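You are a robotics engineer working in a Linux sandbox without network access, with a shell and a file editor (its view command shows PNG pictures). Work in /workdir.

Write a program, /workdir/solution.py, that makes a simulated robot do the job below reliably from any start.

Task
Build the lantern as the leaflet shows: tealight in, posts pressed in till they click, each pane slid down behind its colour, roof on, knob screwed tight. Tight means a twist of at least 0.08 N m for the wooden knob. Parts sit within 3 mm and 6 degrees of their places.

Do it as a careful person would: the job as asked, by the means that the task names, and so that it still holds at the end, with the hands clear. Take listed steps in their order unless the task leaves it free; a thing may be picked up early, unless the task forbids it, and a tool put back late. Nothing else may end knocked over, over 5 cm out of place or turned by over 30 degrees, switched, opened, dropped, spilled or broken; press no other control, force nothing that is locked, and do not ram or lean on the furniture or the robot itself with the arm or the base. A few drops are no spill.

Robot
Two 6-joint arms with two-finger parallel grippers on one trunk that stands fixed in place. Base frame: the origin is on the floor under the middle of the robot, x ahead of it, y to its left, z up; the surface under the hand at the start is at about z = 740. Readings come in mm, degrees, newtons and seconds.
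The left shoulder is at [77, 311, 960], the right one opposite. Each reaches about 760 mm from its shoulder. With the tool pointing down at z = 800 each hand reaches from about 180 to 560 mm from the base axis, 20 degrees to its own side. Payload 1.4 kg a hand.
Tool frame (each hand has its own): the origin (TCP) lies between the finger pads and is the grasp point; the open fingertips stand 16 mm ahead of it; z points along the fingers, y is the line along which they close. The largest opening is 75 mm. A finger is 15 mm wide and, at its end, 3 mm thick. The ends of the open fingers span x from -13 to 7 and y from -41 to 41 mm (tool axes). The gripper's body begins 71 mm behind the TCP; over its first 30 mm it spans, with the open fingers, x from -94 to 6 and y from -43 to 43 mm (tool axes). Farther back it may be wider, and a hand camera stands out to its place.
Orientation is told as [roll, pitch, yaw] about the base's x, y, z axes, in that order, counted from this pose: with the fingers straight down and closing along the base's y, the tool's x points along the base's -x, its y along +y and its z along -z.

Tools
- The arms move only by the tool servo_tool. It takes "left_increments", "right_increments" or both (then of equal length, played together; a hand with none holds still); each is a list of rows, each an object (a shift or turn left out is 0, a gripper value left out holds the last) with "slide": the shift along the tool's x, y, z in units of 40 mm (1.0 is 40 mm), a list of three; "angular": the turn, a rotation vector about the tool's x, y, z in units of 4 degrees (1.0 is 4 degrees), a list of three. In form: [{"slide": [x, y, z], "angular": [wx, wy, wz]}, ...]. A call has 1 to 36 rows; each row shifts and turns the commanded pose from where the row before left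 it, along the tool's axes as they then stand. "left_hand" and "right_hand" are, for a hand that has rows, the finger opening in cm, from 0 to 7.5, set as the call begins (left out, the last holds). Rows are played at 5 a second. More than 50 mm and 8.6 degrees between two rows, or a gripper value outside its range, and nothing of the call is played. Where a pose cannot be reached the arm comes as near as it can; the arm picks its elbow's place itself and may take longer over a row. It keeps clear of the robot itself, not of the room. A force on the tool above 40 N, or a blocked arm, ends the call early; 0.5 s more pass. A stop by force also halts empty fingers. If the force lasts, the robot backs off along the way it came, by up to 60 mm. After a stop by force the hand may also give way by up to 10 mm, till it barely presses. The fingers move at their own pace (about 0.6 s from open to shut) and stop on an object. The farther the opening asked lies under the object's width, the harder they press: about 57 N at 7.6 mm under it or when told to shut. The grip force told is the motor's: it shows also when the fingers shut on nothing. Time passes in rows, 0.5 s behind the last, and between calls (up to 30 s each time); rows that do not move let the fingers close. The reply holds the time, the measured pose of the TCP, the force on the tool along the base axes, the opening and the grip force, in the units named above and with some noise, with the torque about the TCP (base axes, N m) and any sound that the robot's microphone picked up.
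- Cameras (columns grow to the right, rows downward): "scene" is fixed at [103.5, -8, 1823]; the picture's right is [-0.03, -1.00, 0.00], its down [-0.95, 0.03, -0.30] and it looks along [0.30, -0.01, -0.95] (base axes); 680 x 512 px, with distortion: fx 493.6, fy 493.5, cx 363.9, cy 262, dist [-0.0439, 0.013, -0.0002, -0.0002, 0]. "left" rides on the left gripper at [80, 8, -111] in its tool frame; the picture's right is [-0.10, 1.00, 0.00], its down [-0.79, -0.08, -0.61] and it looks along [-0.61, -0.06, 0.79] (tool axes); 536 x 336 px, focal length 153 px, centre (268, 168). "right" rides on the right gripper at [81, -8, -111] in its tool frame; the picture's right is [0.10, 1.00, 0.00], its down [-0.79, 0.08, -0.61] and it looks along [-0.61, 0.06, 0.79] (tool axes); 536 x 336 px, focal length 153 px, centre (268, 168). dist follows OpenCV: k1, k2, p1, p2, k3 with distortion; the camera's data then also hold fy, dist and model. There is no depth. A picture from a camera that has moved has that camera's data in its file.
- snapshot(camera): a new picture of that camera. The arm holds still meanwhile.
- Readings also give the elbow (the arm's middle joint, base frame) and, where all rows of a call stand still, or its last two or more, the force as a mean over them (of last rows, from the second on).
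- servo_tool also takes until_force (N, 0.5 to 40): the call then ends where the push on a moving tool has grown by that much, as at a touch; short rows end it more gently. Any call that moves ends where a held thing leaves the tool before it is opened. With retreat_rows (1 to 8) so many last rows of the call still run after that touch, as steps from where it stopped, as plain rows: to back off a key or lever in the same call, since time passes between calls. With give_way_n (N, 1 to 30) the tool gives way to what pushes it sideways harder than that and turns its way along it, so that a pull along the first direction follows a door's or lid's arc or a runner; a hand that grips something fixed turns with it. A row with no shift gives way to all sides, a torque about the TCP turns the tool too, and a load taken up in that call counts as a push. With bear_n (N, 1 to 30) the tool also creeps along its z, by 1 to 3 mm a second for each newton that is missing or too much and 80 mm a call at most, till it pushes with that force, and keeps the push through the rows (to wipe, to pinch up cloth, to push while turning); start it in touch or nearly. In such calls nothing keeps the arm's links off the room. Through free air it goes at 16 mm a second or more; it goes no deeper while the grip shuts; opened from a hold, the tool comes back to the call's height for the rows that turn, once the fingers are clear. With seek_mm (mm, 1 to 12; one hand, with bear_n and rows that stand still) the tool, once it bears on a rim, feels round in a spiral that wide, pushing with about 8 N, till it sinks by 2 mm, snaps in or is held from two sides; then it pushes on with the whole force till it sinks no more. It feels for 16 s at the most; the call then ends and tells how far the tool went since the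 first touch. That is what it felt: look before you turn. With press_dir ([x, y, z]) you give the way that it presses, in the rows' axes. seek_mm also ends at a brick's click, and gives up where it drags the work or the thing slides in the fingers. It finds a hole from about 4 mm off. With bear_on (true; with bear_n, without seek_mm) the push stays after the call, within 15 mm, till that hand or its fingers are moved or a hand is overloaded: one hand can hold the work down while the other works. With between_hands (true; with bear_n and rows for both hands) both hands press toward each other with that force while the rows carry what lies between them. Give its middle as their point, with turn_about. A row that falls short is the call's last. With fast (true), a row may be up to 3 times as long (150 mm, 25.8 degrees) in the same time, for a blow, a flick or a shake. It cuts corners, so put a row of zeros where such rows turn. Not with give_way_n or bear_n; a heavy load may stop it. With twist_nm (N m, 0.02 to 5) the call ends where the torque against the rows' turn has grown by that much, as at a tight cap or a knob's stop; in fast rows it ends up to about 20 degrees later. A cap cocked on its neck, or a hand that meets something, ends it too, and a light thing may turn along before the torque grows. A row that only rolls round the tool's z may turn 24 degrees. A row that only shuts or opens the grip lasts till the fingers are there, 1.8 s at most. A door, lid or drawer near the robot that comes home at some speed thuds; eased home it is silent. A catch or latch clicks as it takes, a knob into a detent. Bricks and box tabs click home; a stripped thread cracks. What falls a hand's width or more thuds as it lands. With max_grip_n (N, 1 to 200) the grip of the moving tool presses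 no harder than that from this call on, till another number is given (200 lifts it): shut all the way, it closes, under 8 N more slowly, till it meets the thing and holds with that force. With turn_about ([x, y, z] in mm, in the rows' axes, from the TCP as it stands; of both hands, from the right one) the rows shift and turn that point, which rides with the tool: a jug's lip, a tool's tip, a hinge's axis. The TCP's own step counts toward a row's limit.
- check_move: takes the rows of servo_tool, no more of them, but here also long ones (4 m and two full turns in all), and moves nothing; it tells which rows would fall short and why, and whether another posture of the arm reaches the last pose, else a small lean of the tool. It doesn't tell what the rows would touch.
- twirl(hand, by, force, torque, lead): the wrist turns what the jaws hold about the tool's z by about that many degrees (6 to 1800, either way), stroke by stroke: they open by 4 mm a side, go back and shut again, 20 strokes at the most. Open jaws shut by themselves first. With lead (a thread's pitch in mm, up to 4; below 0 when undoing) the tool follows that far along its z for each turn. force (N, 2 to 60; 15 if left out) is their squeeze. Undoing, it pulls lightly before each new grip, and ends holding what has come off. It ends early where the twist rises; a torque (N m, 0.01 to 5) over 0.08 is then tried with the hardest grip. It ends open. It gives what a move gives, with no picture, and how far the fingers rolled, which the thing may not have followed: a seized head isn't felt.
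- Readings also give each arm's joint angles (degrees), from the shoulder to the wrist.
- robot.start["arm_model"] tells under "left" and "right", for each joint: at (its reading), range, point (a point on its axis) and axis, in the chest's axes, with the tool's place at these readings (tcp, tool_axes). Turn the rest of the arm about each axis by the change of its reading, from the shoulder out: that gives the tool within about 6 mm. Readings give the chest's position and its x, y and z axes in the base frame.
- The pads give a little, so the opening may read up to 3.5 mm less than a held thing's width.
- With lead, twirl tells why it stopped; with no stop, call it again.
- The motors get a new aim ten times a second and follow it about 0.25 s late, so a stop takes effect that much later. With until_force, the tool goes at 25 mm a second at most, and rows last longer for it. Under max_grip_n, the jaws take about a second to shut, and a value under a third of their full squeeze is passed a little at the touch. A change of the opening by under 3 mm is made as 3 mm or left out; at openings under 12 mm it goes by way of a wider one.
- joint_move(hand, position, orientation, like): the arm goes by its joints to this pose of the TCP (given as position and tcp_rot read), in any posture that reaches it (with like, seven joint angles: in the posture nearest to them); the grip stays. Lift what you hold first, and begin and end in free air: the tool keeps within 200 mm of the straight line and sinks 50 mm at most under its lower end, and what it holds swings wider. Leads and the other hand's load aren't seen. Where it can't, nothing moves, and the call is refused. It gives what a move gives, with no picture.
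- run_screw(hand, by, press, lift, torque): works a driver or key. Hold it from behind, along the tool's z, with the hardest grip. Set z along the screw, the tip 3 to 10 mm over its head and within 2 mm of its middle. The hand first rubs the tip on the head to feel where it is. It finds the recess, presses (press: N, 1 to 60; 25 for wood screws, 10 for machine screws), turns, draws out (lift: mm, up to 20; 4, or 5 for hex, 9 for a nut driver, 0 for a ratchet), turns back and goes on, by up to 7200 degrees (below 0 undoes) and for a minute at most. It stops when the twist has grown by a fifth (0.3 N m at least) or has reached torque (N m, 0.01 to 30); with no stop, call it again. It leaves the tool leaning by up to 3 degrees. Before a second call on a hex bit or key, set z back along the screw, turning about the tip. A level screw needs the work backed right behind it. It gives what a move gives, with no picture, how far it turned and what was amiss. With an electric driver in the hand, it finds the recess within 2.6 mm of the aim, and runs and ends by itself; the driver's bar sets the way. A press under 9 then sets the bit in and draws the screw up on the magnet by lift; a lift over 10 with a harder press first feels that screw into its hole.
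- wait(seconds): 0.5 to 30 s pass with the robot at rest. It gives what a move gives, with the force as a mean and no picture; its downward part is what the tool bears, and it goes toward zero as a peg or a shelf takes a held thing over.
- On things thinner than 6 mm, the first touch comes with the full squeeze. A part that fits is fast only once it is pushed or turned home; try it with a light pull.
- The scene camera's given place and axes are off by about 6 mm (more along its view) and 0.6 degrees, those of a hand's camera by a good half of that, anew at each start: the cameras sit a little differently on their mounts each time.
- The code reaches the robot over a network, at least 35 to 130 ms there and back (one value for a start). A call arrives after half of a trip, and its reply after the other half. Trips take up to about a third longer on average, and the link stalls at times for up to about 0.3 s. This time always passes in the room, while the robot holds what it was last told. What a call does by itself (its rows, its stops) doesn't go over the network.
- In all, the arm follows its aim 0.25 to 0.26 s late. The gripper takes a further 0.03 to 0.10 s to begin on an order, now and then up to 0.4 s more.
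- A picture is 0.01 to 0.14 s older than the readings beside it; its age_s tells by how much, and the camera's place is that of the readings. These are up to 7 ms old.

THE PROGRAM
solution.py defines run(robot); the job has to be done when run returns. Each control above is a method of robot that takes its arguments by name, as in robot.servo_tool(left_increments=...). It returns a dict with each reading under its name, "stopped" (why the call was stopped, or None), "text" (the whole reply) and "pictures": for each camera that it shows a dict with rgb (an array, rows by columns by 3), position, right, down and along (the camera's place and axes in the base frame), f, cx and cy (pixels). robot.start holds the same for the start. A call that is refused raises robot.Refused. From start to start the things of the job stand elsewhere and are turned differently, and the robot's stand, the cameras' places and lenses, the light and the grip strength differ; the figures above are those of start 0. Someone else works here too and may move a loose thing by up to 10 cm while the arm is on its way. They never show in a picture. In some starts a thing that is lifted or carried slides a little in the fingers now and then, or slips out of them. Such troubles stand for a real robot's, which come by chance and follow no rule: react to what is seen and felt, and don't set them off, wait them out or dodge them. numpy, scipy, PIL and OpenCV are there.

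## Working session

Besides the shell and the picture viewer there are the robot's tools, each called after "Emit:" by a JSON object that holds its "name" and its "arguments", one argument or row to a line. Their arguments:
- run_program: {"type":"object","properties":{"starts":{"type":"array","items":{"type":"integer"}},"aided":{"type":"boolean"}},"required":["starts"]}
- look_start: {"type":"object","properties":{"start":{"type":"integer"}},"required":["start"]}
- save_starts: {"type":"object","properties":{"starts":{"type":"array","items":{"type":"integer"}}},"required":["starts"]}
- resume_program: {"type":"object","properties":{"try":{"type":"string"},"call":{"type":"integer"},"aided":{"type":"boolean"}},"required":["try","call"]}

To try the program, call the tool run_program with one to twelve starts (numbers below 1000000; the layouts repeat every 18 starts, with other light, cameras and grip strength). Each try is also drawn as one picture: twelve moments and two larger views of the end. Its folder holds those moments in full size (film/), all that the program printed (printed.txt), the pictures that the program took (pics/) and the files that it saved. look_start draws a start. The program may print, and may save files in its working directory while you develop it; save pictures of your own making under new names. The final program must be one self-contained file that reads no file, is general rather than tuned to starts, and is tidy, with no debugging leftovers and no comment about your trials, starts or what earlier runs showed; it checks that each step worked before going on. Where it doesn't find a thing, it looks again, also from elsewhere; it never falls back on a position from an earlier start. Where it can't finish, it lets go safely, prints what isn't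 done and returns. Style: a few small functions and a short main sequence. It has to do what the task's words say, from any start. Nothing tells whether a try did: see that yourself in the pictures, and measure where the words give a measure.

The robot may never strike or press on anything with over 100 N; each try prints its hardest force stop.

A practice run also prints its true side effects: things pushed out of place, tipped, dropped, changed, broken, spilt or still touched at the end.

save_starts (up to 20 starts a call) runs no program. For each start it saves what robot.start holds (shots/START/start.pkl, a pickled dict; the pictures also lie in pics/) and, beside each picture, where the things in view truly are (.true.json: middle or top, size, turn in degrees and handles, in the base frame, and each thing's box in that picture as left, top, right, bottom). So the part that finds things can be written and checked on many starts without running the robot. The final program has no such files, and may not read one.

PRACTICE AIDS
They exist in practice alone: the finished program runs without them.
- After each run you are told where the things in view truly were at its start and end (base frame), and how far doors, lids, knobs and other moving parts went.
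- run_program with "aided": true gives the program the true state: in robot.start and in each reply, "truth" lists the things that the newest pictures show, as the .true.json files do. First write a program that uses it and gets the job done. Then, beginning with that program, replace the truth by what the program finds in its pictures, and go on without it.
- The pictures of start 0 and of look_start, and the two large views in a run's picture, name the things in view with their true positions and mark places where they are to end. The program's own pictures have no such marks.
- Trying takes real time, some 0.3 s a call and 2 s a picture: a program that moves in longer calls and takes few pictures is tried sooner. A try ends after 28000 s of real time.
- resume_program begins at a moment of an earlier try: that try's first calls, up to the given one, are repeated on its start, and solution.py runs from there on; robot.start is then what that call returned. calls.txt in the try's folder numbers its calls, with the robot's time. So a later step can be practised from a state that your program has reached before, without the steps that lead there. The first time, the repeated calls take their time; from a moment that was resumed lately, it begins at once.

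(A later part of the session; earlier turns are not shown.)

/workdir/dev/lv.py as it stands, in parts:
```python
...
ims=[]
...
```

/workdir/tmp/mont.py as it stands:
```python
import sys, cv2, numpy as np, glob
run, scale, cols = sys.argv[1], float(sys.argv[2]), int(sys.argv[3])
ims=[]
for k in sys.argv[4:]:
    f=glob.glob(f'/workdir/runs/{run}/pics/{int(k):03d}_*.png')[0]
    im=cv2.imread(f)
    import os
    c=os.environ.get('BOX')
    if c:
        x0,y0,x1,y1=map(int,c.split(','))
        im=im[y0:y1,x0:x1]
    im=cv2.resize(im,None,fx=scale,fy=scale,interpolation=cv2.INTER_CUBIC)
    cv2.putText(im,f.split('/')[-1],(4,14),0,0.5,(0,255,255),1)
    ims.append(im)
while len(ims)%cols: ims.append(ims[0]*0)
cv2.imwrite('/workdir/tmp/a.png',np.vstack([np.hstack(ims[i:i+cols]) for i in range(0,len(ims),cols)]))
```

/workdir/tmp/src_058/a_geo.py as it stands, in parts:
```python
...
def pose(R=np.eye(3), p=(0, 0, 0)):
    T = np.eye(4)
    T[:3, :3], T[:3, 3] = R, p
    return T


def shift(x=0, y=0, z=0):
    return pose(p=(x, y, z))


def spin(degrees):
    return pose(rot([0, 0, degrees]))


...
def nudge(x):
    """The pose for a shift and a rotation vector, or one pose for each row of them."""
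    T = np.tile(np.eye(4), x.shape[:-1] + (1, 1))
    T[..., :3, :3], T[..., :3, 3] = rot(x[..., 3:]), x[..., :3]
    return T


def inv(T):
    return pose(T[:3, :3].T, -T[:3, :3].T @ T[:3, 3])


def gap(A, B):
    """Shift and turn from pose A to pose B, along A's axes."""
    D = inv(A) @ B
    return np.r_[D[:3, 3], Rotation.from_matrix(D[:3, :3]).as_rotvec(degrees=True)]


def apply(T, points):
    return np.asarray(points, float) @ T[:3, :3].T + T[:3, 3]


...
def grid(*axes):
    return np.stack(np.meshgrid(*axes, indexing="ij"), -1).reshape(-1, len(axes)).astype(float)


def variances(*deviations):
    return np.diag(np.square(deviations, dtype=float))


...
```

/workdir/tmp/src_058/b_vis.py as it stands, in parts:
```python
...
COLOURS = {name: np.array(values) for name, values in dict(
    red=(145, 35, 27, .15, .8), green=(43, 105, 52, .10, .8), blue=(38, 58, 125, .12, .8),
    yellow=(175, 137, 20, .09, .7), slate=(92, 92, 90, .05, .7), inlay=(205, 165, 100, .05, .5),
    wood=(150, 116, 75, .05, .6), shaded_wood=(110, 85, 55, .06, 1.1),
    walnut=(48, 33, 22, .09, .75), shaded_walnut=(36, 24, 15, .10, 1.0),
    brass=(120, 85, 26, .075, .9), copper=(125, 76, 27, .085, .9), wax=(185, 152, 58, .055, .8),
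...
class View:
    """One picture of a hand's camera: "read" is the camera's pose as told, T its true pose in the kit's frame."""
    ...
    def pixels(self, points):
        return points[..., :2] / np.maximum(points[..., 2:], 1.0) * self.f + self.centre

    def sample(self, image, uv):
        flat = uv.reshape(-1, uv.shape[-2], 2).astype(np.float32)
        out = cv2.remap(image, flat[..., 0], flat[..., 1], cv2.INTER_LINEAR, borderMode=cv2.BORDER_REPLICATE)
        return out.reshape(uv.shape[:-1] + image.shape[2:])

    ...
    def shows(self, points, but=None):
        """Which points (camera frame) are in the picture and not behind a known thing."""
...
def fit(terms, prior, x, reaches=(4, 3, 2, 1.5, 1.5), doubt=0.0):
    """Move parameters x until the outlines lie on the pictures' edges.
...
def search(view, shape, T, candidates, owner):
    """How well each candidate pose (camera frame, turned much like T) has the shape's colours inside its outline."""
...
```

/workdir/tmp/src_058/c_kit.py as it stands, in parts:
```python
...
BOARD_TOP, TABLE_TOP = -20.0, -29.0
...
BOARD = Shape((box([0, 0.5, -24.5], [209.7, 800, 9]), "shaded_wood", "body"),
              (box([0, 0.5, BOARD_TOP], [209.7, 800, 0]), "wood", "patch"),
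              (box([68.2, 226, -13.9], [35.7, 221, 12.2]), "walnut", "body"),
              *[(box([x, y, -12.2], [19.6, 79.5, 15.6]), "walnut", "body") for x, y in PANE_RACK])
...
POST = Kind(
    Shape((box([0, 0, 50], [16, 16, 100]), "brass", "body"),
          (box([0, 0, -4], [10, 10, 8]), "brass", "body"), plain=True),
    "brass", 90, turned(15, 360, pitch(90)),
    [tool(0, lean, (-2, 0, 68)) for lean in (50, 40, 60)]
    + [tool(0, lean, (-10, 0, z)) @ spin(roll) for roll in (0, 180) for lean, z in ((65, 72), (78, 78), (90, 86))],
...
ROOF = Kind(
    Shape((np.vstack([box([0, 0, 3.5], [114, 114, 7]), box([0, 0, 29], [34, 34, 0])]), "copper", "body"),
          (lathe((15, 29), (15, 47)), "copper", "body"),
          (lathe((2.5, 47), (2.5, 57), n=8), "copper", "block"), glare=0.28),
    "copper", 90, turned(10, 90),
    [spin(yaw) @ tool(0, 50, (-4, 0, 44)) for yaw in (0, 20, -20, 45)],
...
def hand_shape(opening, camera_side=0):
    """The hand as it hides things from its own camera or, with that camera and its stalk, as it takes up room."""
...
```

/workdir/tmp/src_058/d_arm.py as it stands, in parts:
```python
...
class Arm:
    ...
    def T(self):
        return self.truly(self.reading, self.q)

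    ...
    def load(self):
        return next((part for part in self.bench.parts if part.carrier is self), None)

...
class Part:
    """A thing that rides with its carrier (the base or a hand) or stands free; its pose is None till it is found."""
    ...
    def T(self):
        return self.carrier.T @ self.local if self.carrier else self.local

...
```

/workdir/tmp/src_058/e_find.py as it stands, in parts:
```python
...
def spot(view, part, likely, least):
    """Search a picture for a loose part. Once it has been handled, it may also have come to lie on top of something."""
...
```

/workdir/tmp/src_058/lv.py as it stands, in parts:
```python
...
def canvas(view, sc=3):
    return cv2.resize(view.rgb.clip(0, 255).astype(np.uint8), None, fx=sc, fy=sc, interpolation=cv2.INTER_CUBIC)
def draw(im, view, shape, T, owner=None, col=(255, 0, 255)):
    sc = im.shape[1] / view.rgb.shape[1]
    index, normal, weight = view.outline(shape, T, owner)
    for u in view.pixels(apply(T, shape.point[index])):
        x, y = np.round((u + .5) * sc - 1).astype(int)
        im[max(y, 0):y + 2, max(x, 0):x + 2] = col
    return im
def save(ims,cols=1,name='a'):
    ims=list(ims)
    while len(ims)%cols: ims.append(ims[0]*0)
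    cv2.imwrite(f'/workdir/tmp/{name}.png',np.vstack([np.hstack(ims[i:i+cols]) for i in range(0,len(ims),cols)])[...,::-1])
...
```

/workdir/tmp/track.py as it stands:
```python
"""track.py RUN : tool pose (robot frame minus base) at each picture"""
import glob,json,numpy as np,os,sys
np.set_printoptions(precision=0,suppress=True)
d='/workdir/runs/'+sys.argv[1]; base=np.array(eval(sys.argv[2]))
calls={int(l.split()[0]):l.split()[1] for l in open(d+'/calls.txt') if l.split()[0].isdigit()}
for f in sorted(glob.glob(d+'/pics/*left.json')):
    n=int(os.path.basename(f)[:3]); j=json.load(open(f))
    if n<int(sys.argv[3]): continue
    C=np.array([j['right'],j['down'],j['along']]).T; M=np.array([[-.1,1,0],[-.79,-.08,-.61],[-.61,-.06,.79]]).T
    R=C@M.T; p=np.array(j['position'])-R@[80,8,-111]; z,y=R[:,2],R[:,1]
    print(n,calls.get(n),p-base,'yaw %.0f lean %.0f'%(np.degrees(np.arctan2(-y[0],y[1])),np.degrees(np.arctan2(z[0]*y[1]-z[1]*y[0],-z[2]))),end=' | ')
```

```bash
cd /workdir; BOX=88,0,448,260 python tmp/mont.py 059_start216 1.0 4 172 197 202 204 210 214 216 233 241 245 258 260 267 273 278 302; cp tmp/a.png tmp/b.png; ls runs/059_start216/pics | grep right.png | tr '\n' ' ' | sed 's/_right.png//g'
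```

```text
000 002 007 018 021 023 028 032 034 037 039 044 050 054 070 091 094 119 138 141 165 279 282 303 349 352 362 365 374 377 388 391 402 405 416 419 431 434 445 448 
```

View /workdir/tmp/b.png

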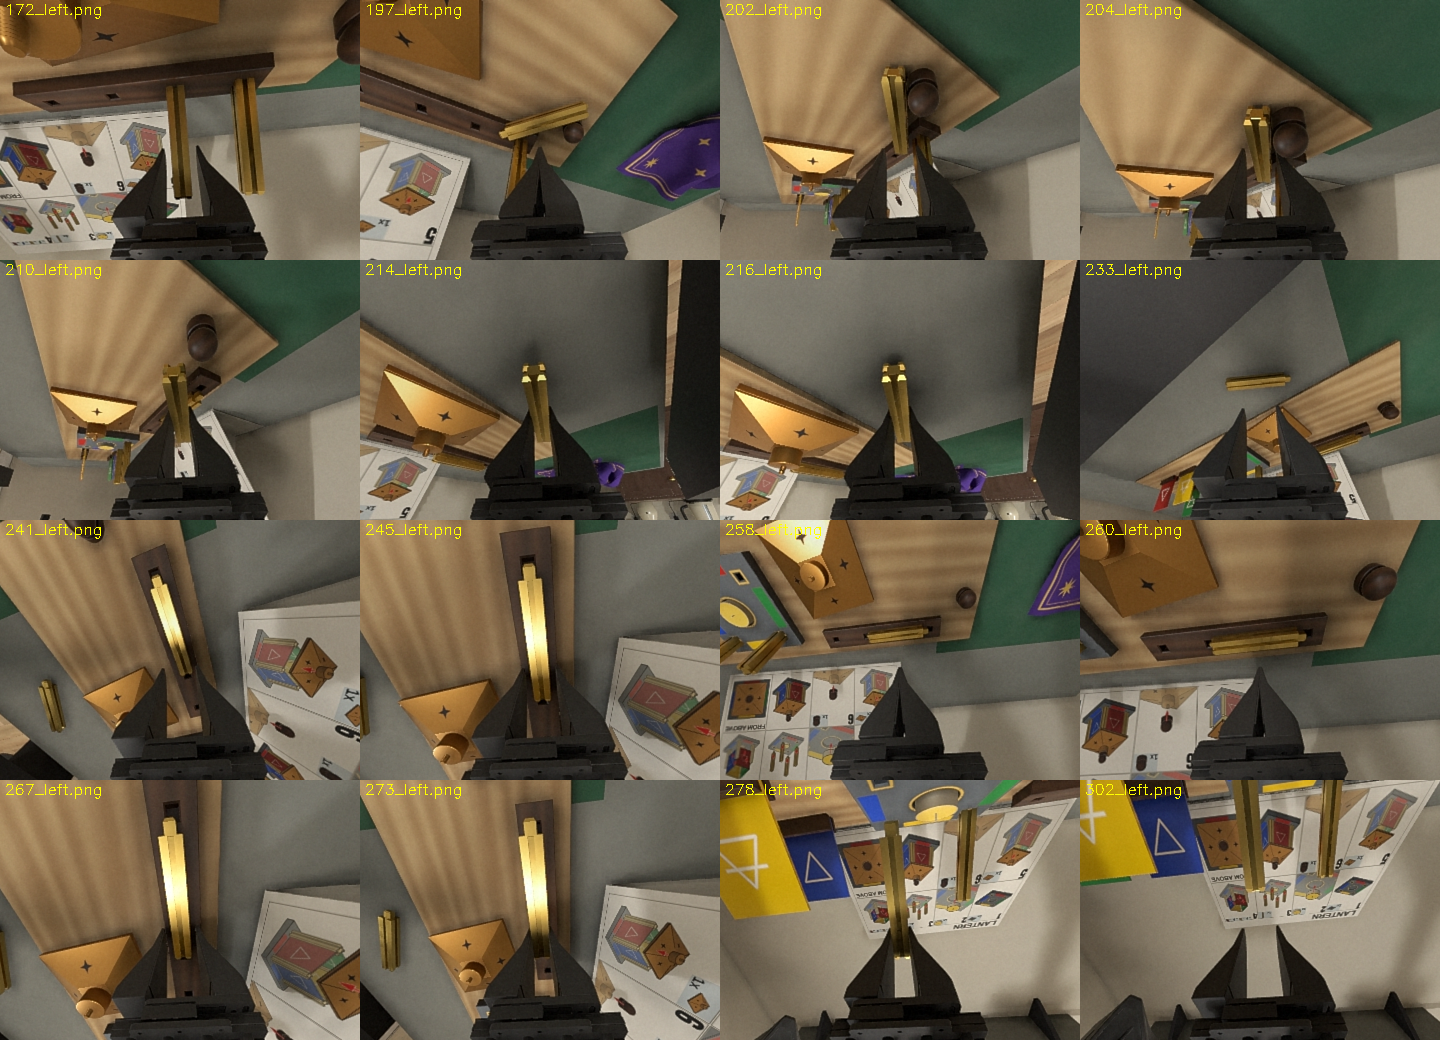

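```bash
cd /workdir; BOX=128,0,408,230 python tmp/mont.py 059_start216 1.3 4 337 341 345 348 349 351 352 364 365 390 391 447; cp tmp/a.png tmp/b.png; sed -n '165,240p' runs/059_start216/calls.txt | awk '{printf "%s:%s:%s ", $1,$2,substr($4,1,2)}'
```

```text
165:181.8:se 166:183.2:se 167:183.2:sn 168:186.1:se 169:187.3:se 170:187.3:sn 171:194.1:se 172:194.1:sn 173:195.3:se 174:195.4:sn 175:197.0:se 176:197.0:sn 177:198.0:se 178:198.8:se 179:199.5:se 180:201.3:se 181:203.5:se 182:203.6:sn 183:207.3:se 184:210.8:se 185:210.9:sn 186:212.5:se 187:212.6:sn 188:213.6:se 189:214.4:se 190:215.5:se 191:216.4:se 192:217.4:se 193:218.4:se 194:219.2:se 195:221.0:se 196:222.8:se 197:223.5:se 198:224.9:se 199:230.1:se 200:231.3:se 201:233.3:se 202:233.3:sn 203:235.7:se 204:235.8:sn 205:238.5:se 206:240.1:se 207:242.8:se 208:244.4:se 209:244.5:sn 210:245.6:se 211:245.7:sn 212:247.3:se 213:247.4:sn 214:248.3:se 215:249.1:se 216:249.8:se 217:251.6:se 218:253.2:se 219:254.8:se 220:255.6:se 221:257.0:se 222:258.8:se 223:260.4:se 224:263.7:se 225:263.8:sn 226:266.0:se 227:266.1:sn 228:270.4:se 229:270.4:sn 230:271.6:se 231:271.6:sn 232:273.1:se 233:273.2:sn 234:274.1:se 235:275.0:se 236:275.8:se 237:277.5:se 238:279.7:se 239:279.8:sn 240:283.1:se 
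```

View /workdir/tmp/b.png

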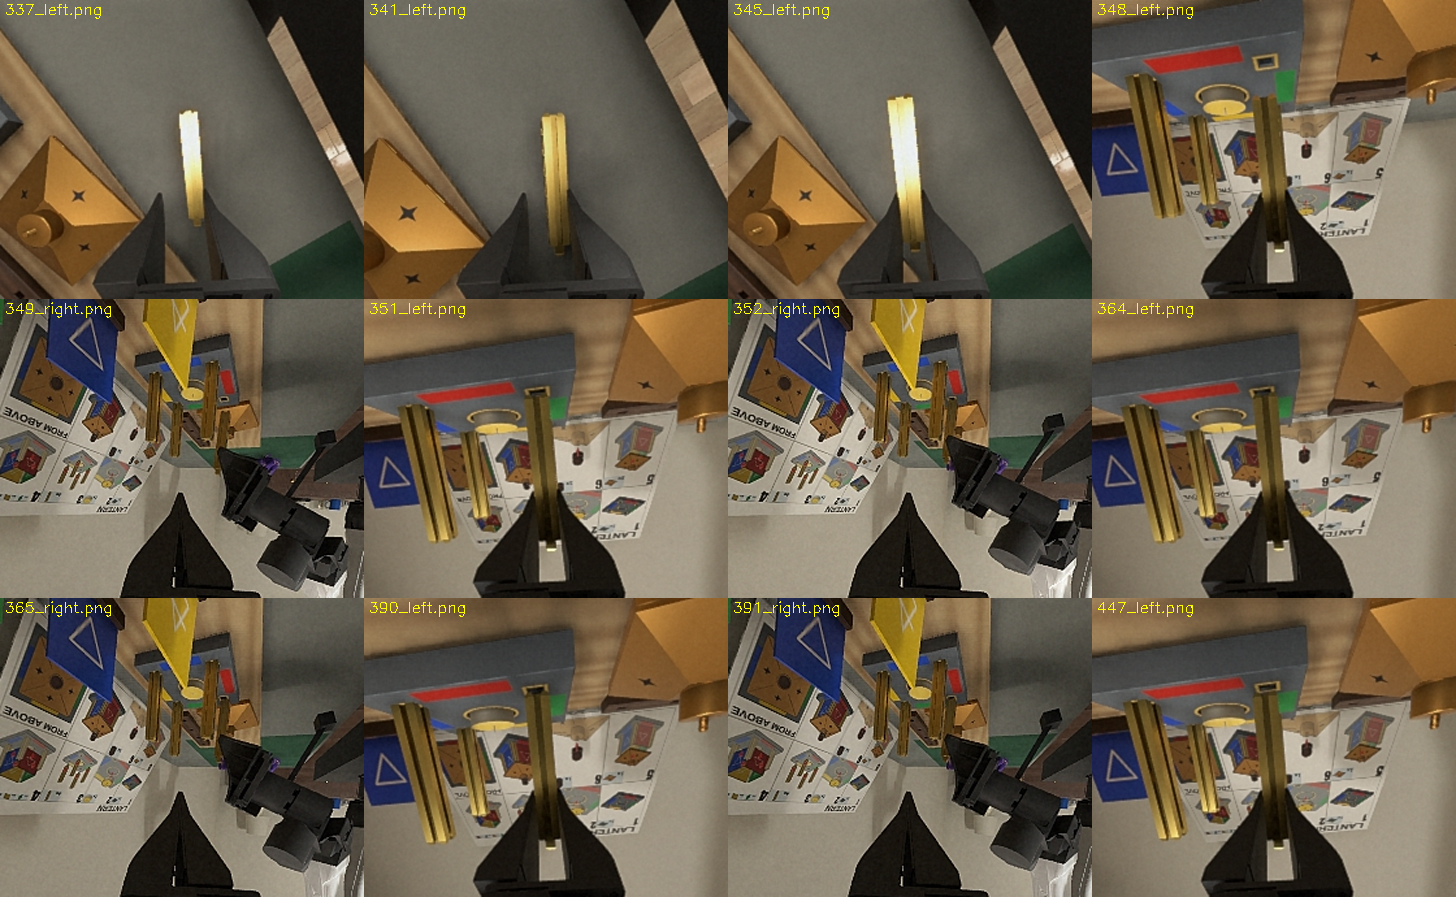

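```bash
cd /workdir; BOX=208,80,328,170 python tmp/mont.py 059_start216 3 4 233 235 326 328 333 335 476 478 482 484 489 491; cp tmp/a.png tmp/b.png; cat tmp/x_post.py; ls runs | grep -c .; grep -l "spot post" runs/*/printed.txt | tr '\n' ' '
```

```text
# drops one post on purpose somewhere on its way, to exercise the recovery
_pick, DROPS = pick, {}
def pick(arm, part, grip):
    _pick(arm, part, grip)
    if not DROPS:
        DROPS["rng"] = rng = np.random.default_rng(int(abs(arm.robot.start["left_position"][0] * 1000 + arm.robot.start["right_position"][2] * 10)))
        DROPS["todo"] = [int(rng.integers(1, 5))]
    k, rng = arm.bench.parts.index(part), DROPS["rng"]
    if k in DROPS["todo"]:
        DROPS["todo"].remove(k)
        way = (part.home[:3, 3] + [0, 0, 45] - part.T[:3, 3]) * rng.uniform(0.05, 0.8)
        with suppress(Trouble):
            arm.travel(shift(*way) @ arm.T)
        say("DROP", part.name, part.T[:3, 3])
        arm.fingers(min(arm.width + 20, 75))
        raise Trouble("dropped on purpose")
DONE = []
def _early(arm, part):
    if DROPS and not DROPS["todo"] and part.kind is not POST or DROPS and not DROPS["todo"] and arm.bench.parts[arm.bench.parts.index(part) - 1].carrier: raise RuntimeError("enough")
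wrap(G, "insist", None, _early)
215
runs/019_start2/printed.txt runs/020_start7/printed.txt runs/020_start9/printed.txt runs/030_start27/printed.txt runs/031_start20/printed.txt runs/031_start24/printed.txt runs/031_start25/printed.txt runs/031_start26/printed.txt runs/031_start27/printed.txt runs/031_start29/printed.txt runs/031_start30/printed.txt runs/031_start31/printed.txt runs/036_start52/printed.txt runs/037_start52/printed.txt runs/038_start56/printed.txt runs/038_start57/printed.txt runs/038_start58/printed.txt runs/038_start59/printed.txt runs/038_start60/printed.txt runs/038_start61/printed.txt runs/038_start62/printed.txt runs/038_start63/printed.txt runs/039_start56/printed.txt runs/044_start76/printed.txt runs/044_start77/printed.txt runs/044_start78/printed.txt runs/044_start79/printed.txt runs/044_start80/printed.txt runs/044_start81/printed.txt runs/044_start82/printed.txt runs/044_start83/printed.txt runs/044_start84/printed.txt runs/044_start85/printed.txt runs/044_start86/printed.txt runs/044_start87/printed.txt runs/046_start100/printed.txt runs/046_start101/printed.txt runs/046_start102/printed.txt runs/046_start103/printed.txt runs/046_start104/printed.txt runs/046_start105/printed.txt runs/046_start106/printed.txt runs/046_start107/printed.txt runs/047_start100/printed.txt runs/047_start102/printed.txt runs/047_start104/printed.txt runs/047_start108/printed.txt runs/047_start109/printed.txt runs/047_start110/printed.txt runs/047_start111/printed.txt runs/047_start112/printed.txt 
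```

View /workdir/tmp/b.png

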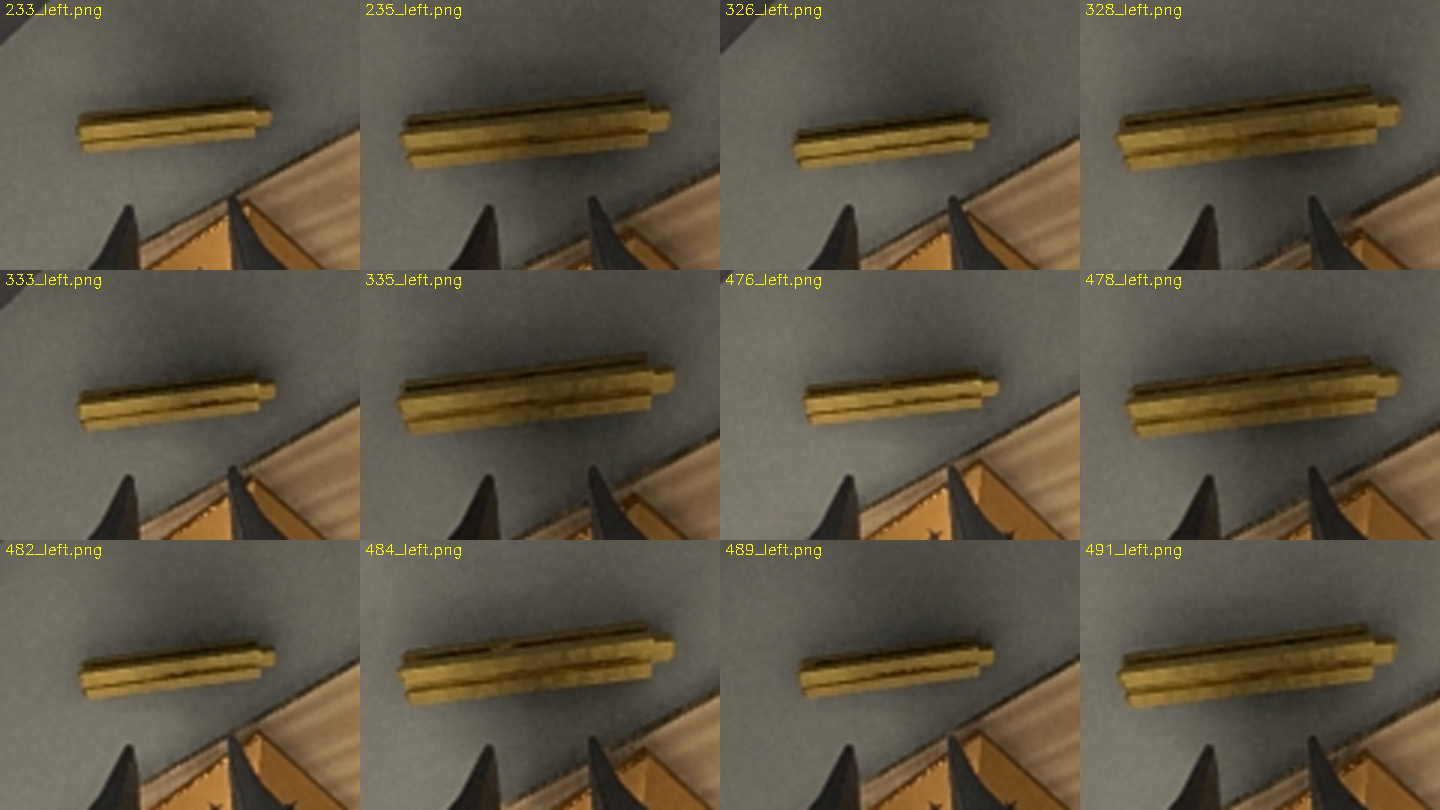

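```bash
cd /workdir; cat > tmp/replay.py <<'EOF'
import sys,json
ARGS=sys.argv[1:]
sys.argv=['x']
exec(open('/workdir/src/lv.py').read())
def picture(run,n):
    f=glob.glob(f'/workdir/runs/{run}/pics/{n:03d}_*.png')[0]
    j=json.load(open(f[:-3]+'json')); j['rgb']=cv2.imread(f)[...,::-1].astype(float); return j
def placed(run,n,base,width=30,extra=[]):
    j=picture(run,n); v=View(j); C=inv(shift(*base))@v.read
    M=pose(Rotation.from_matrix(np.array([[-.1,1,0],[-.79,-.08,-.61],[-.61,-.06,.79]]).T).as_matrix(),[80,8,-111])
    def furnish(C):
        v.T=C; v.blockers=[('left',hand_shape(width),inv(M)),('board',BOARD,inv(C)),('base',BASE,inv(C))]+[(n,s,inv(C)@T) for n,s,T in extra]
    def terms(x): return [(v,BOARD,inv(C@nudge(x)),'board'),(v,BASE,inv(C@nudge(x)),'base')]
    furnish(C); x=np.zeros(6)
    turns = nudge(grid([0], [0], [0], *[np.arange(-7, 7.1)] * 2, np.arange(-6, 6.1, 2)))
    best = turns[sum(search(v, shape, P, turns @ P, owner) for _, shape, P, owner in terms(x)).argmax()]
    x=gap(C,C@inv(best)); prior=variances(8,8,8,3,3,3)
    x=fit(terms,prior,x,(7,6,5,4))[0]; furnish(C@nudge(x)); x,_,found=fit(terms,prior,x); furnish(C@nudge(x))
    wood = apply(inv(v.T), grid(np.arange(-90, 91, 15), np.arange(-390, 391, 15), [BOARD_TOP])); wood = v.pixels(wood[v.shows(wood)])
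    gain=COLOURS["wood"][:3] / np.median(v.sample(v.rgb, wood), 0)
    w=View(j,gain); w.T,w.blockers,w.found=v.T,v.blockers,found
    return w
if __name__=='__main__' and ARGS:
    _m=match; ims=[]
    def match(views,part,T,spread,frame=None):
        r=_m(views,part,T,spread,frame); MS.append(r)
        print('    %.2f'%r[0],apply(T,part.shape.middle),T[:3,2],'->',apply(r[1],part.shape.middle),r[1][:3,2]); return r
    for n in map(int,ARGS):
        v=placed('059_start216',n,[435,10,769],extra=[('roof',ROOF.shape,shift(-36,158,-20)@spin(8))]); print(n,'board %.2f'%v.found); MS=[]
        p=Part('post',POST.shape,None,POST); p.source=np.eye(4)
        spot(v,p,[],.3); im=canvas(v,3); draw(im,v,BOARD,inv(v.T),'board',(0,255,255)); draw(im,v,POST.shape,inv(v.T)@p.T); ims.append(im[200:600,500:1200])
    save(ims,2)
EOF
python tmp/replay.py 233 235 328 335
```

```text
233 board 0.76
    0.79 [-172.1  196.6  -21. ] [-0.5 -0.9  0. ] -> [-170.6  198.2  -22. ] [-0.5 -0.8  0.1]
    0.71 [-172.1  194.4  -21. ] [0.5 0.9 0. ] -> [-171.9  198.2  -19.8] [ 0.5  0.8 -0.1]
    0.67 [-176.6  187.7  -21. ] [0.5 0.9 0. ] -> [-176.7  191.6  -23.4] [ 0.5  0.8 -0.1]
    0.65 [-176.6  187.7  -21. ] [-0.5 -0.9  0. ] -> [-171.1  190.6  -29.2] [-0.5 -0.9 -0.1]
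    0.61 [-164.2  207.3  -21. ] [-0.5 -0.9  0. ] -> [-173.8  200.9  -19.7] [-0.5 -0.8  0.1]
    0.52 [-166.3  207.3  -21. ] [0.5 0.9 0. ] -> [-168.8  199.3  -28.1] [ 0.5  0.8 -0.1]
235 board 0.74
    0.76 [ 73.6 261.9  -4. ] [-0. -1.  0.] -> [ 77.8 259.4  -7. ] [-0. -1.  0.]
    0.69 [ 71.5 259.9  -4. ] [0. 1. 0.] -> [ 74.9 257.9  -5.9] [ 0.  1. -0.]
    0.75 [ 73.6 252.9  -4. ] [0. 1. 0.] -> [ 74.9 252.   -5.8] [-0.  1. -0.]
    0.88 [ 73.6 255.8  -4. ] [-0.3 -1.   0. ] -> [ 77.2 260.4  -4.9] [-0.2 -1.   0.1]
    0.77 [ 71.5 249.8  -4. ] [0.3 1.  0. ] -> [ 70.5 252.4  -3.5] [ 0.2  1.  -0.1]
    0.73 [ 71.5 266.8  -4. ] [-0. -1.  0.] -> [ 77.1 262.5  -6.9] [-0. -1.  0.]
328 board 0.80
    0.84 [-172.1  199.2  -21. ] [-0.5 -0.9  0. ] -> [-170.7  197.   -22.6] [-0.5 -0.9 -0. ]
    0.78 [-174.2  197.1  -21. ] [0.5 0.9 0. ] -> [-171.1  196.5  -22.6] [ 0.5  0.9 -0. ]
    0.81 [-177.9  190.6  -21. ] [0.5 0.9 0. ] -> [-173.5  189.6  -24.7] [0.5 0.9 0. ]
    0.85 [-171.3  202.3  -21. ] [-0.5 -0.9  0. ] -> [-170.7  197.1  -22.6] [-0.5 -0.9 -0. ]
    0.85 [-175.8  192.7  -21. ] [-0.5 -0.9  0. ] -> [-170.8  196.9  -22.6] [-0.5 -0.9 -0. ]
    0.79 [-171.3  202.3  -21. ] [0.5 0.9 0. ] -> [-170.9  196.6  -22.7] [ 0.5  0.9 -0. ]
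335 board 0.79
    0.83 [-172.1  197.9  -21. ] [-0.5 -0.9  0. ] -> [-170.8  197.5  -21.9] [-0.5 -0.9 -0. ]
    0.85 [-174.2  195.8  -21. ] [0.5 0.9 0. ] -> [-168.4  189.1  -32.2] [0.5 0.9 0. ]
    0.84 [-177.9  190.6  -21. ] [0.5 0.9 0. ] -> [-168.1  188.7  -32.9] [0.5 0.9 0. ]
    0.85 [-175.8  192.7  -21. ] [-0.5 -0.9  0. ] -> [-170.8  197.2  -22.1] [-0.5 -0.9 -0. ]
    0.60 [-161.3  217.3  -21. ] [-0.5 -0.9  0. ] -> [-159.7  213.7  -24.5] [-0.5 -0.9 -0. ]
    0.55 [-161.3  217.3  -21. ] [0.5 0.9 0. ] -> [-159.6  214.   -24.4] [0.5 0.9 0. ]
```

View /workdir/tmp/a.png

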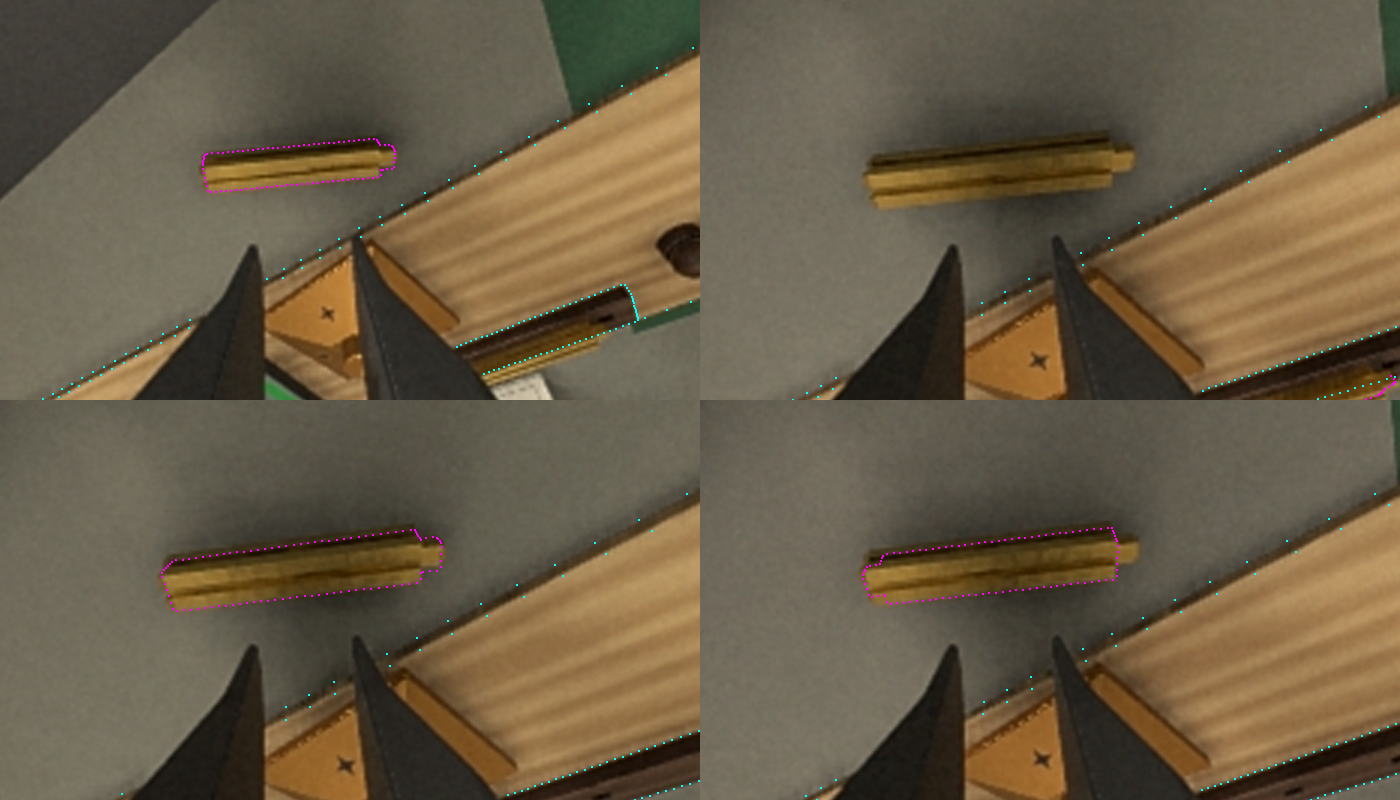

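```bash
cd /workdir; grep -H "left the tool" runs/0[3-6]*/printed.txt | awk -F'[/:]' '{print $2}' | uniq -c | tr '\n' ' '; echo; grep -h -B2 "cannot reach its aim" runs/04*/printed.txt runs/05*/printed.txt | grep -v "^--" | grep "!!" | cut -c1-330; grep -l "cannot reach its aim" runs/0[45]*/printed.txt | tr '\n' ' '
```

```text
      1 036_start52       1 037_start52       1 044_start80       1 046_start105       2 046_start107       1 056_start120       1 056_start121       1 057_start200 
[121 157s]    !!  ["left hand out of reach, approached as far as the arm can: row 14 (row 14: the arm would meet the robot's body; short by 9.0 mm and 5.0 degrees)"]
[131 178s]    !!  ["left hand out of reach, approached as far as the arm can: row 26 (row 26: the arm would meet the robot's body; short by 4.0 mm and 5.0 degrees)"]
[137 194s]    !!  ["left hand out of reach, approached as far as the arm can: row 28 (row 28: the arm would meet the robot's body; short by 3.0 mm and 4.0 degrees)"]
[143 207s]    !!  ["left hand out of reach, approached as far as the arm can: row 18 (row 18: the arm would meet the robot's body; short by 3.0 mm and 5.0 degrees)"]
[149 221s]    !!  ["left hand out of reach, approached as far as the arm can: row 18 (row 18: the arm would meet the robot's body; short by 3.0 mm and 5.0 degrees)"]
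[649 809s]    !!  ['left hand out of reach, approached as far as the arm can: row 5 (row 5: joint 5 at its end (1 is at the shoulder); short by 6.0 mm and 1.0 degrees)']
[879 1040s]    !!  ['left hand out of reach, approached as far as the arm can: row 4 (row 4: joint 4 at its end (1 is at the shoulder); short by 10.0 mm and 1.0 degrees)']
[283 301s]    !! stopped in row 5 (right hand): the force on the tool passed its limit at 40 N (the readings are from after the stop); the commanded pose is now the measured one ["right hand out of reach, approached as far as the arm can: row 4 (row 4: the arm can't take that pose from this posture; short by 7.0 mm and 0.0 degre
runs/047_start108/printed.txt runs/054_start203/printed.txt runs/056_start114/printed.txt runs/059_start216/printed.txt 
```

```bash
cd /workdir; python tmp/track.py 059_start217 485,10,769 430 | sed 's/ \+/ /g; s/\.//g' | cut -c1-5000
```

```text
430 4873 [-38 338 117] yaw 4 lean 10 | 432 4896 [-48 217 84] yaw 4 lean 9 | 435 4920 [-39 221 59] yaw 10 lean 49 | 437 4930 [-40 219 42] yaw 10 lean 49 | 439 4946 [-39 219 23] yaw 10 lean 49 | 445 5077 [-38 220 56] yaw 11 lean 49 | 449 5173 [ -1 1 173] yaw 2 lean 48 | 452 5226 [ -1 1 150] yaw 2 lean 48 | 467 5421 [ 4 1 183] yaw 3 lean 50 | 471 5554 [-36 341 118] yaw 5 lean 10 | 474 5586 [ 25 389 27] yaw 5 lean 10 | 477 5600 [ 6 391 31] yaw 28 lean 42 | 479 5617 [ 5 392 17] yaw 28 lean 42 | 481 5647 [ 5 391 -3] yaw 29 lean 43 | 487 5776 [ 6 390 33] yaw 29 lean 43 | 491 5873 [-59 211 50] yaw -115 lean -44 | 497 5920 [ 4 389 24] yaw 28 lean 42 | 499 5942 [ 5 388 -0] yaw 28 lean 42 | 515 6222 [-25 392 122] yaw 5 lean 10 | 517 6238 [ 32 389 25] yaw 4 lean 9 | 520 6280 [ 18 387 22] yaw 28 lean 48 | 522 6369 [ 19 391 10] yaw 28 lean 46 | 525 6440 [ 17 390 -9] yaw 28 lean 45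 | 531 6514 [ 18 391 27] yaw 27 lean 45 | 538 6598 [ 16 393 26] yaw 29 lean 47 | 540 6647 [ 15 392 -0] yaw 29 lean 47 | 554 6879 [-22 397 128] yaw 5 lean 10 | 556 6896 [ 37 391 28] yaw 4 lean 10 | 559 6951 [ 20 393 29] yaw 28 lean 38 | 561 6969 [ 21 394 14] yaw 28 lean 43 | 564 6996 [ 19 392 -5] yaw 28 lean 42 | 570 7051 [ 21 393 31] yaw 29 lean 42 | 577 7111 [ 22 394 31] yaw 28 lean 38 | 579 7122 [ 21 392 5] yaw 27 lean 38 | 592 7233 [-18 392 126] yaw 5 lean 10 | 594 7245 [ 39 387 32] yaw 4 lean 10 | 597 7273 [ 24 391 29] yaw 25 lean 39 | 599 7294 [ 24 391 15] yaw 25 lean 42 | 601 7319 [ 22 392 -4] yaw 25 lean 42 | 608 7372 [ 25 392 30] yaw 26 lean 43 | 611 7410 [-50 208 36] yaw 93 lean -46 | 613 7424 [-52 205 14] yaw 94 lean -46 | 621 7496 [-52 204 17] yaw 93 lean -48 | 623 7518 [-51 206 15] yaw 93 lean -47 | 628 7553 [-51 205 17] yaw 94 lean -47 | 630 7573 [-50 203 16] yaw 94 lean -47 | 636 7662 [-51 202 15] yaw 94 lean -47 | 638 7683 [-48 205 15] yaw 94 lean -47 | 644 7745 [-50 205 17] yaw 93 lean -48 | 646 7765 [-54 204 15] yaw 94 lean -47 | 655 7994 [-53 205 18] yaw 94 lean -48 | 657 8006 [-49 203 16] yaw 93 lean -47 | 666 8084 [-46 202 17] yaw 94 lean -47 | 668 8171 [-50 206 14] yaw 94 lean -47 | 677 8323 [-50 207 18] yaw 94 lean -48 | 679 8345 [-52 202 13] yaw 93 lean -47 | 692 8614 [ 28 390 31] yaw 25 lean 39 | 694 8626 [ 26 390 4] yaw 25 lean 39 | 705 8754 [-14 390 126] yaw 5 lean 10 | 707 8772 [ 46 388 26] yaw 4 lean 10 | 710 8804 [ 26 393 30] yaw 22 lean 39 | 712 8826 [ 27 392 14] yaw 22 lean 43 | 714 8859 [ 26 392 -4] yaw 22 lean 43 | 721 8992 [ 27 392 30] yaw 23 lean 44 | 728 9054 [ 22 396 30] yaw 22 lean 38 | 730 9072 [ 21 396 5] yaw 22 lean 38 | 741 9190 [-13 396 129] yaw 5 lean 9 | 743 9209 [ 38 391 33] yaw 5 lean 8 | 747 9249 [ 23 396 30] yaw 22 lean 39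 | 749 9269 [ 23 396 16] yaw 22 lean 43 | 751 9293 [ 20 397 -5] yaw 23 lean 42 | 754 9450 [ 17 401 31] yaw 23 lean 41 | 757 9487 [-53 205 52] yaw 94 lean -40 | 759 9505 [-55 204 28] yaw 94 lean -40 | 774 9874 [-107 200 133] yaw 6 lean 8 | 776 9995 [-53 194 36] yaw 6 lean 8 | 780 10048 [-63 200 32] yaw 5 lean 40 | 783 10087 [-61 199 14] yaw 4 lean 40 | 785 10199 [-61 199 -5] yaw 4 lean 40 | 791 10367 [-59 197 32] yaw 3 lean 41 | 794 10426 [ 0 2 195] yaw 18 lean 38 | 797 10466 [ 3 3 170] yaw 19 lean 38 | 812 10846 [ 0 6 160] yaw -81 lean 40 | 814 10983 [ 4 3 160] yaw 19 lean 43 | 836 11445 [ 1 6 158] yaw -81 lean 45 | 839 11595 [ 3 1 159] yaw 18 lean 43 | 860 12155 [ 1 6 159] yaw -82 lean 46 | 862 12206 [ 2 1 158] yaw 18 lean 43 | 884 12732 [ 1 6 158] yaw -81 lean 46 | 886 12775 [ 3 1 157] yaw 18 lean 43 | 908 13358 [ 1 6 156] yaw -81 lean 45 | 910 13373 [ 3 1 157] yaw 18 lean 43 | 931 None [ 1 6 156] yaw -81 lean 46 | 934 None [ 3 0 157] yaw 18 lean 43 | 955 None [ 1 6 155] yaw -81 lean 46 | 957 None [ 3 1 157] yaw 18 lean 43 | 979 None [ 1 4 159] yaw -54 lean 45 | 981 None [ 3 -1 160] yaw 19 lean 44 | 986 None [ 4 -2 159] yaw 14 lean 45 | 989 None [ 3 -2 204] yaw 14 lean 45 | 
```

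```bash
cd /workdir; BOX=118,0,418,240 python tmp/mont.py 059_start217 1.2 4 474 481 487 491 531 570 608 611 613 623 757 759; cp tmp/a.png tmp/b.png
```

```text
(no output)
```

View /workdir/tmp/b.png

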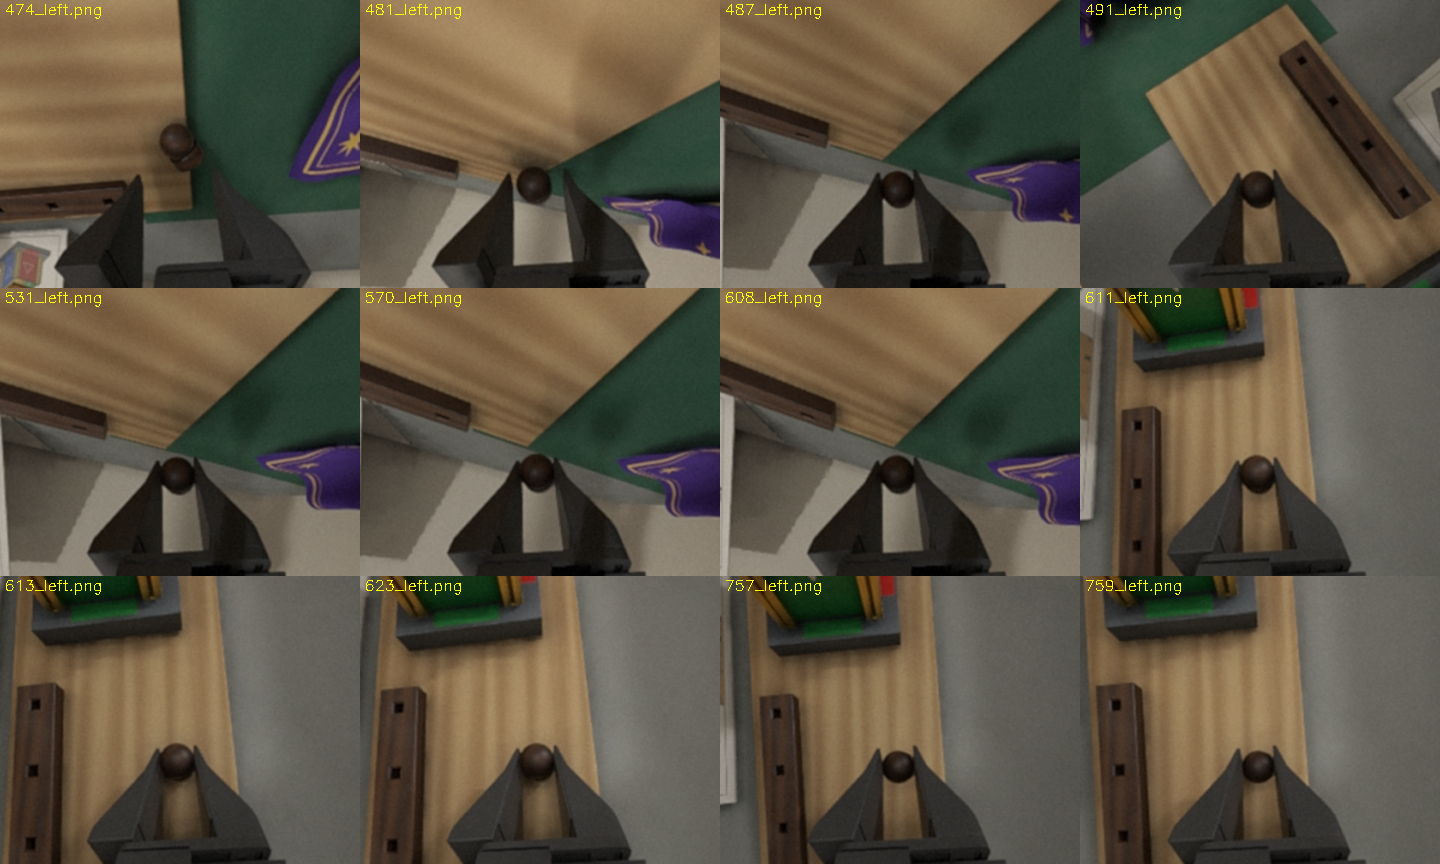

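```bash
cd /workdir; sed -n '/===== knob/,/plan knob.*->.*yaw/p' runs/060_start217/printed.txt | grep -v "look\|lack" | cut -c1-175 | head -40; python - <<'EOF'
import glob,os
d='runs/059_start217'
calls=[l.split() for l in open(d+'/calls.txt') if l[0].isdigit()]
snaps=[c for c in calls if c[-1]=='snapshot']
pics=sorted(int(os.path.basename(f)[:3]) for f in glob.glob(d+'/pics/*.png'))[3:]
m=dict(zip(pics,snaps))
print(len(pics),len(snaps),[(p,m[p][:2]) for p in (487,491,497,531,538,570,577,608,611,721,728)])
a=int(m[487][0]); print([(c[0],c[1],c[-1][:2]) for c in calls[a-1:a+10]])
a=int(m[531][0]); print([(c[0],c[1],c[-1][:2]) for c in calls[a-1:a+10]])
EOF
```

```text
[421 469s] ===== knob 10
[422 471s]     swing l [  6.5  21.  217.1] yaw 1 lean 50 lag [ 0.3 -1.  -0.2]
[423 474s]     swing l [-39.3 340.  119.9] yaw 0 lean 11 lag [ 1.1 -0.6  0.9]
[424 474s]    spot knob 114 True [  26.1  401.1   -7.3  112.3   26.9 -112.2] [73.3 84.9 85.5 74.1 71.9 70. ]
[425 476s]     swing l [ 17.6 390.9  35. ] yaw 0 lean 10 lag [-1.4  1.   0.4]
[426 476s]    spot knob 115 True [  26.7  401.2   -7.6  112.3   26.  -113.3] [82.4 62.1 60.1 83.3 86.1 58.7 81.7]
[426 476s]   plan knob inf  cpu 32
[427 487s]     swing l [ 12.4 393.1  42.2] yaw 26 lean -0 lag [ 0.6 -0.8  1.8]
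[428 487s]      confirm knob [116] 0.87 (0.87 0.85) moved [-0.2  0.2 -0.3 -0.  -0.3  0.6] | est [ 11.4 394.   -7.8] true [ 11. 393.  -7.] tilt 90
[430 488s]      confirm knob [117] 0.86 (0.86 0.87) moved [ 0.2  0.1 -0.  -0.1 -0.2  0.4] | est [ 11.6 394.1  -7.9] true [ 11. 393.  -7.] tilt 90
[432 490s]      confirm knob [118] 0.80 (0.80 0.81) moved [-0.   0.1 -0.2  0.1 -0.   0.3] | est [ 11.6 394.2  -8. ] true [ 11. 393.  -7.] tilt 90
[434 492s]     settled [-0.4  0.2 -0.3] [0.1 0.1 0.1] lag [-0.2 -0.4  1.7]
[435 494s]     fingers l 0 -> 25.2 25.6
[437 495s]      watch knob [119] 0.87 (0.87 0.85) moved [-1.  -0.1 -0.4  0.  -0.2  0. ] | est [ 11.1 394.2  25.4] true [ 10. 393.  27.] tilt 90
[438 500s]     swing l [-56.5 199.3  40.9] yaw -105 lean 0 lag [-1.8 -1.2  0.3]
[439 500s]      watch knob [120] 0.77 (0.77 0.77) moved [-0.2 -0.1  0.1  0.   0.   0. ] | est [-57.1 200.9  29. ] true [-55. 200.  30.] tilt 90
[441 502s]      watch knob [121] 0.76 (0.76 0.76) moved [-0.  -0.1  0.1  0.   0.  -0. ] | est [-54.3 199.2   4.2] true [-53. 198.   5.] tilt 90
[443 504s]     settled [-0.3  0.1  0.4] [0.1 0.1 0.1] lag [-0.6 -1.1  1. ]
[444 505s]       sink [0.1 0.9 6.1] [ 0.1  0.1 -0.1] lag [-0.4 -0.3  1.3] limit 5.9 F [ 0.6 -0.1  1.3] [ 0.2 -0.  -0.3] 
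[445 506s]       sink [-0.1  0.7  2.5] [ 0.2  0.2 -0.2] lag [-0.5  0.1  1.2] limit 5.9 F [-4.1  1.7  1.2] [ 0.4  0.1 -0.1] 
[446 507s]       sink [-0.3 -0.2 -1.4] [ 0.1 -0.2 -0.2] lag [-0.8 -0.3  0.7] limit 5.9 F [ 2.2 -0.6  2.6] [0.1 0.1 0.1] 
[447 508s]       sink [-0.   0.6 -1.8] [ 0.2 -0.2 -0.1] lag [-0.8  0.2  3.8] limit 5.9 F [ 2.4 -1.   7.1] [-0.   0.3  0.1] 
[448 509s]       sink [ 0.1  1.1 -3.6] [ 0.3  0.3 -0.2] lag [-0.5  1.1  5.6] limit 5.9 F [-4.4  0.  13.3] [0.4 0.5 0.2] 
[449 510s]       sink [ 0.2  1.5 -6. ] [0.4 0.  0.3] lag [-0.5  2.2  6.7] limit 5.9 F [-2.5 -1.6 13.8] [ 0.4  0.8 -0.1] 
[451 513s]     fingers l 39 -> 39.1 0.0
[455 521s]     swing l [-105.9  200.7  126.3] yaw -0 lean 10 lag [-0.6 -1.   0. ]
[456 521s]    spot knob 122 True [-57.  183.   -7.5 -58.   76.1  57.7] [81.2 81.1 56.9 81.2 51.6 53.4 79.2  1. ]
[457 523s]     swing l [-46.1 194.5  35.5] yaw -0 lean 10 lag [-1.4 -1.   1.2]
[458 523s]    spot knob 123 True [-57.1 183.   -7.5 -58.   76.7  57.1] [87.9 85.5 44.9 50.6 85.8 37.5 87.9]
[458 523s]   plan knob 4.7 yaw 74 lean -31 -> yaw 30 lean 60 cpu 43
208 208 [(487, ['442', '498.8']), (491, ['445', '507.7']), (497, ['451', '520.8']), (531, ['483', '566.2']), (538, ['490', '585.5']), (570, ['520', '628.0']), (577, ['527', '647.5']), (608, ['556', '689.6']), (611, ['559', '695.1']), (721, ['666', '808.4']), (728, ['673', '827.8'])]
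[('442', '498.8', 'sn'), ('443', '504.0', 'se'), ('444', '507.6', 'se'), ('445', '507.7', 'sn'), ('446', '509.1', 'se'), ('447', '510.7', 'se'), ('448', '511.8', 'se'), ('449', '517.3', 'se'), ('450', '520.7', 'se'), ('451', '520.8', 'sn'), ('452', '522.6', 'se')]
[('483', '566.2', 'sn'), ('484', '570.6', 'se'), ('485', '575.0', 'se'), ('486', '576.6', 'se'), ('487', '577.6', 'se'), ('488', '581.8', 'se'), ('489', '585.4', 'se'), ('490', '585.5', 'sn'), ('491', '587.3', 'se'), ('492', '587.4', 'sn'), ('493', '588.4', 'se')]
```

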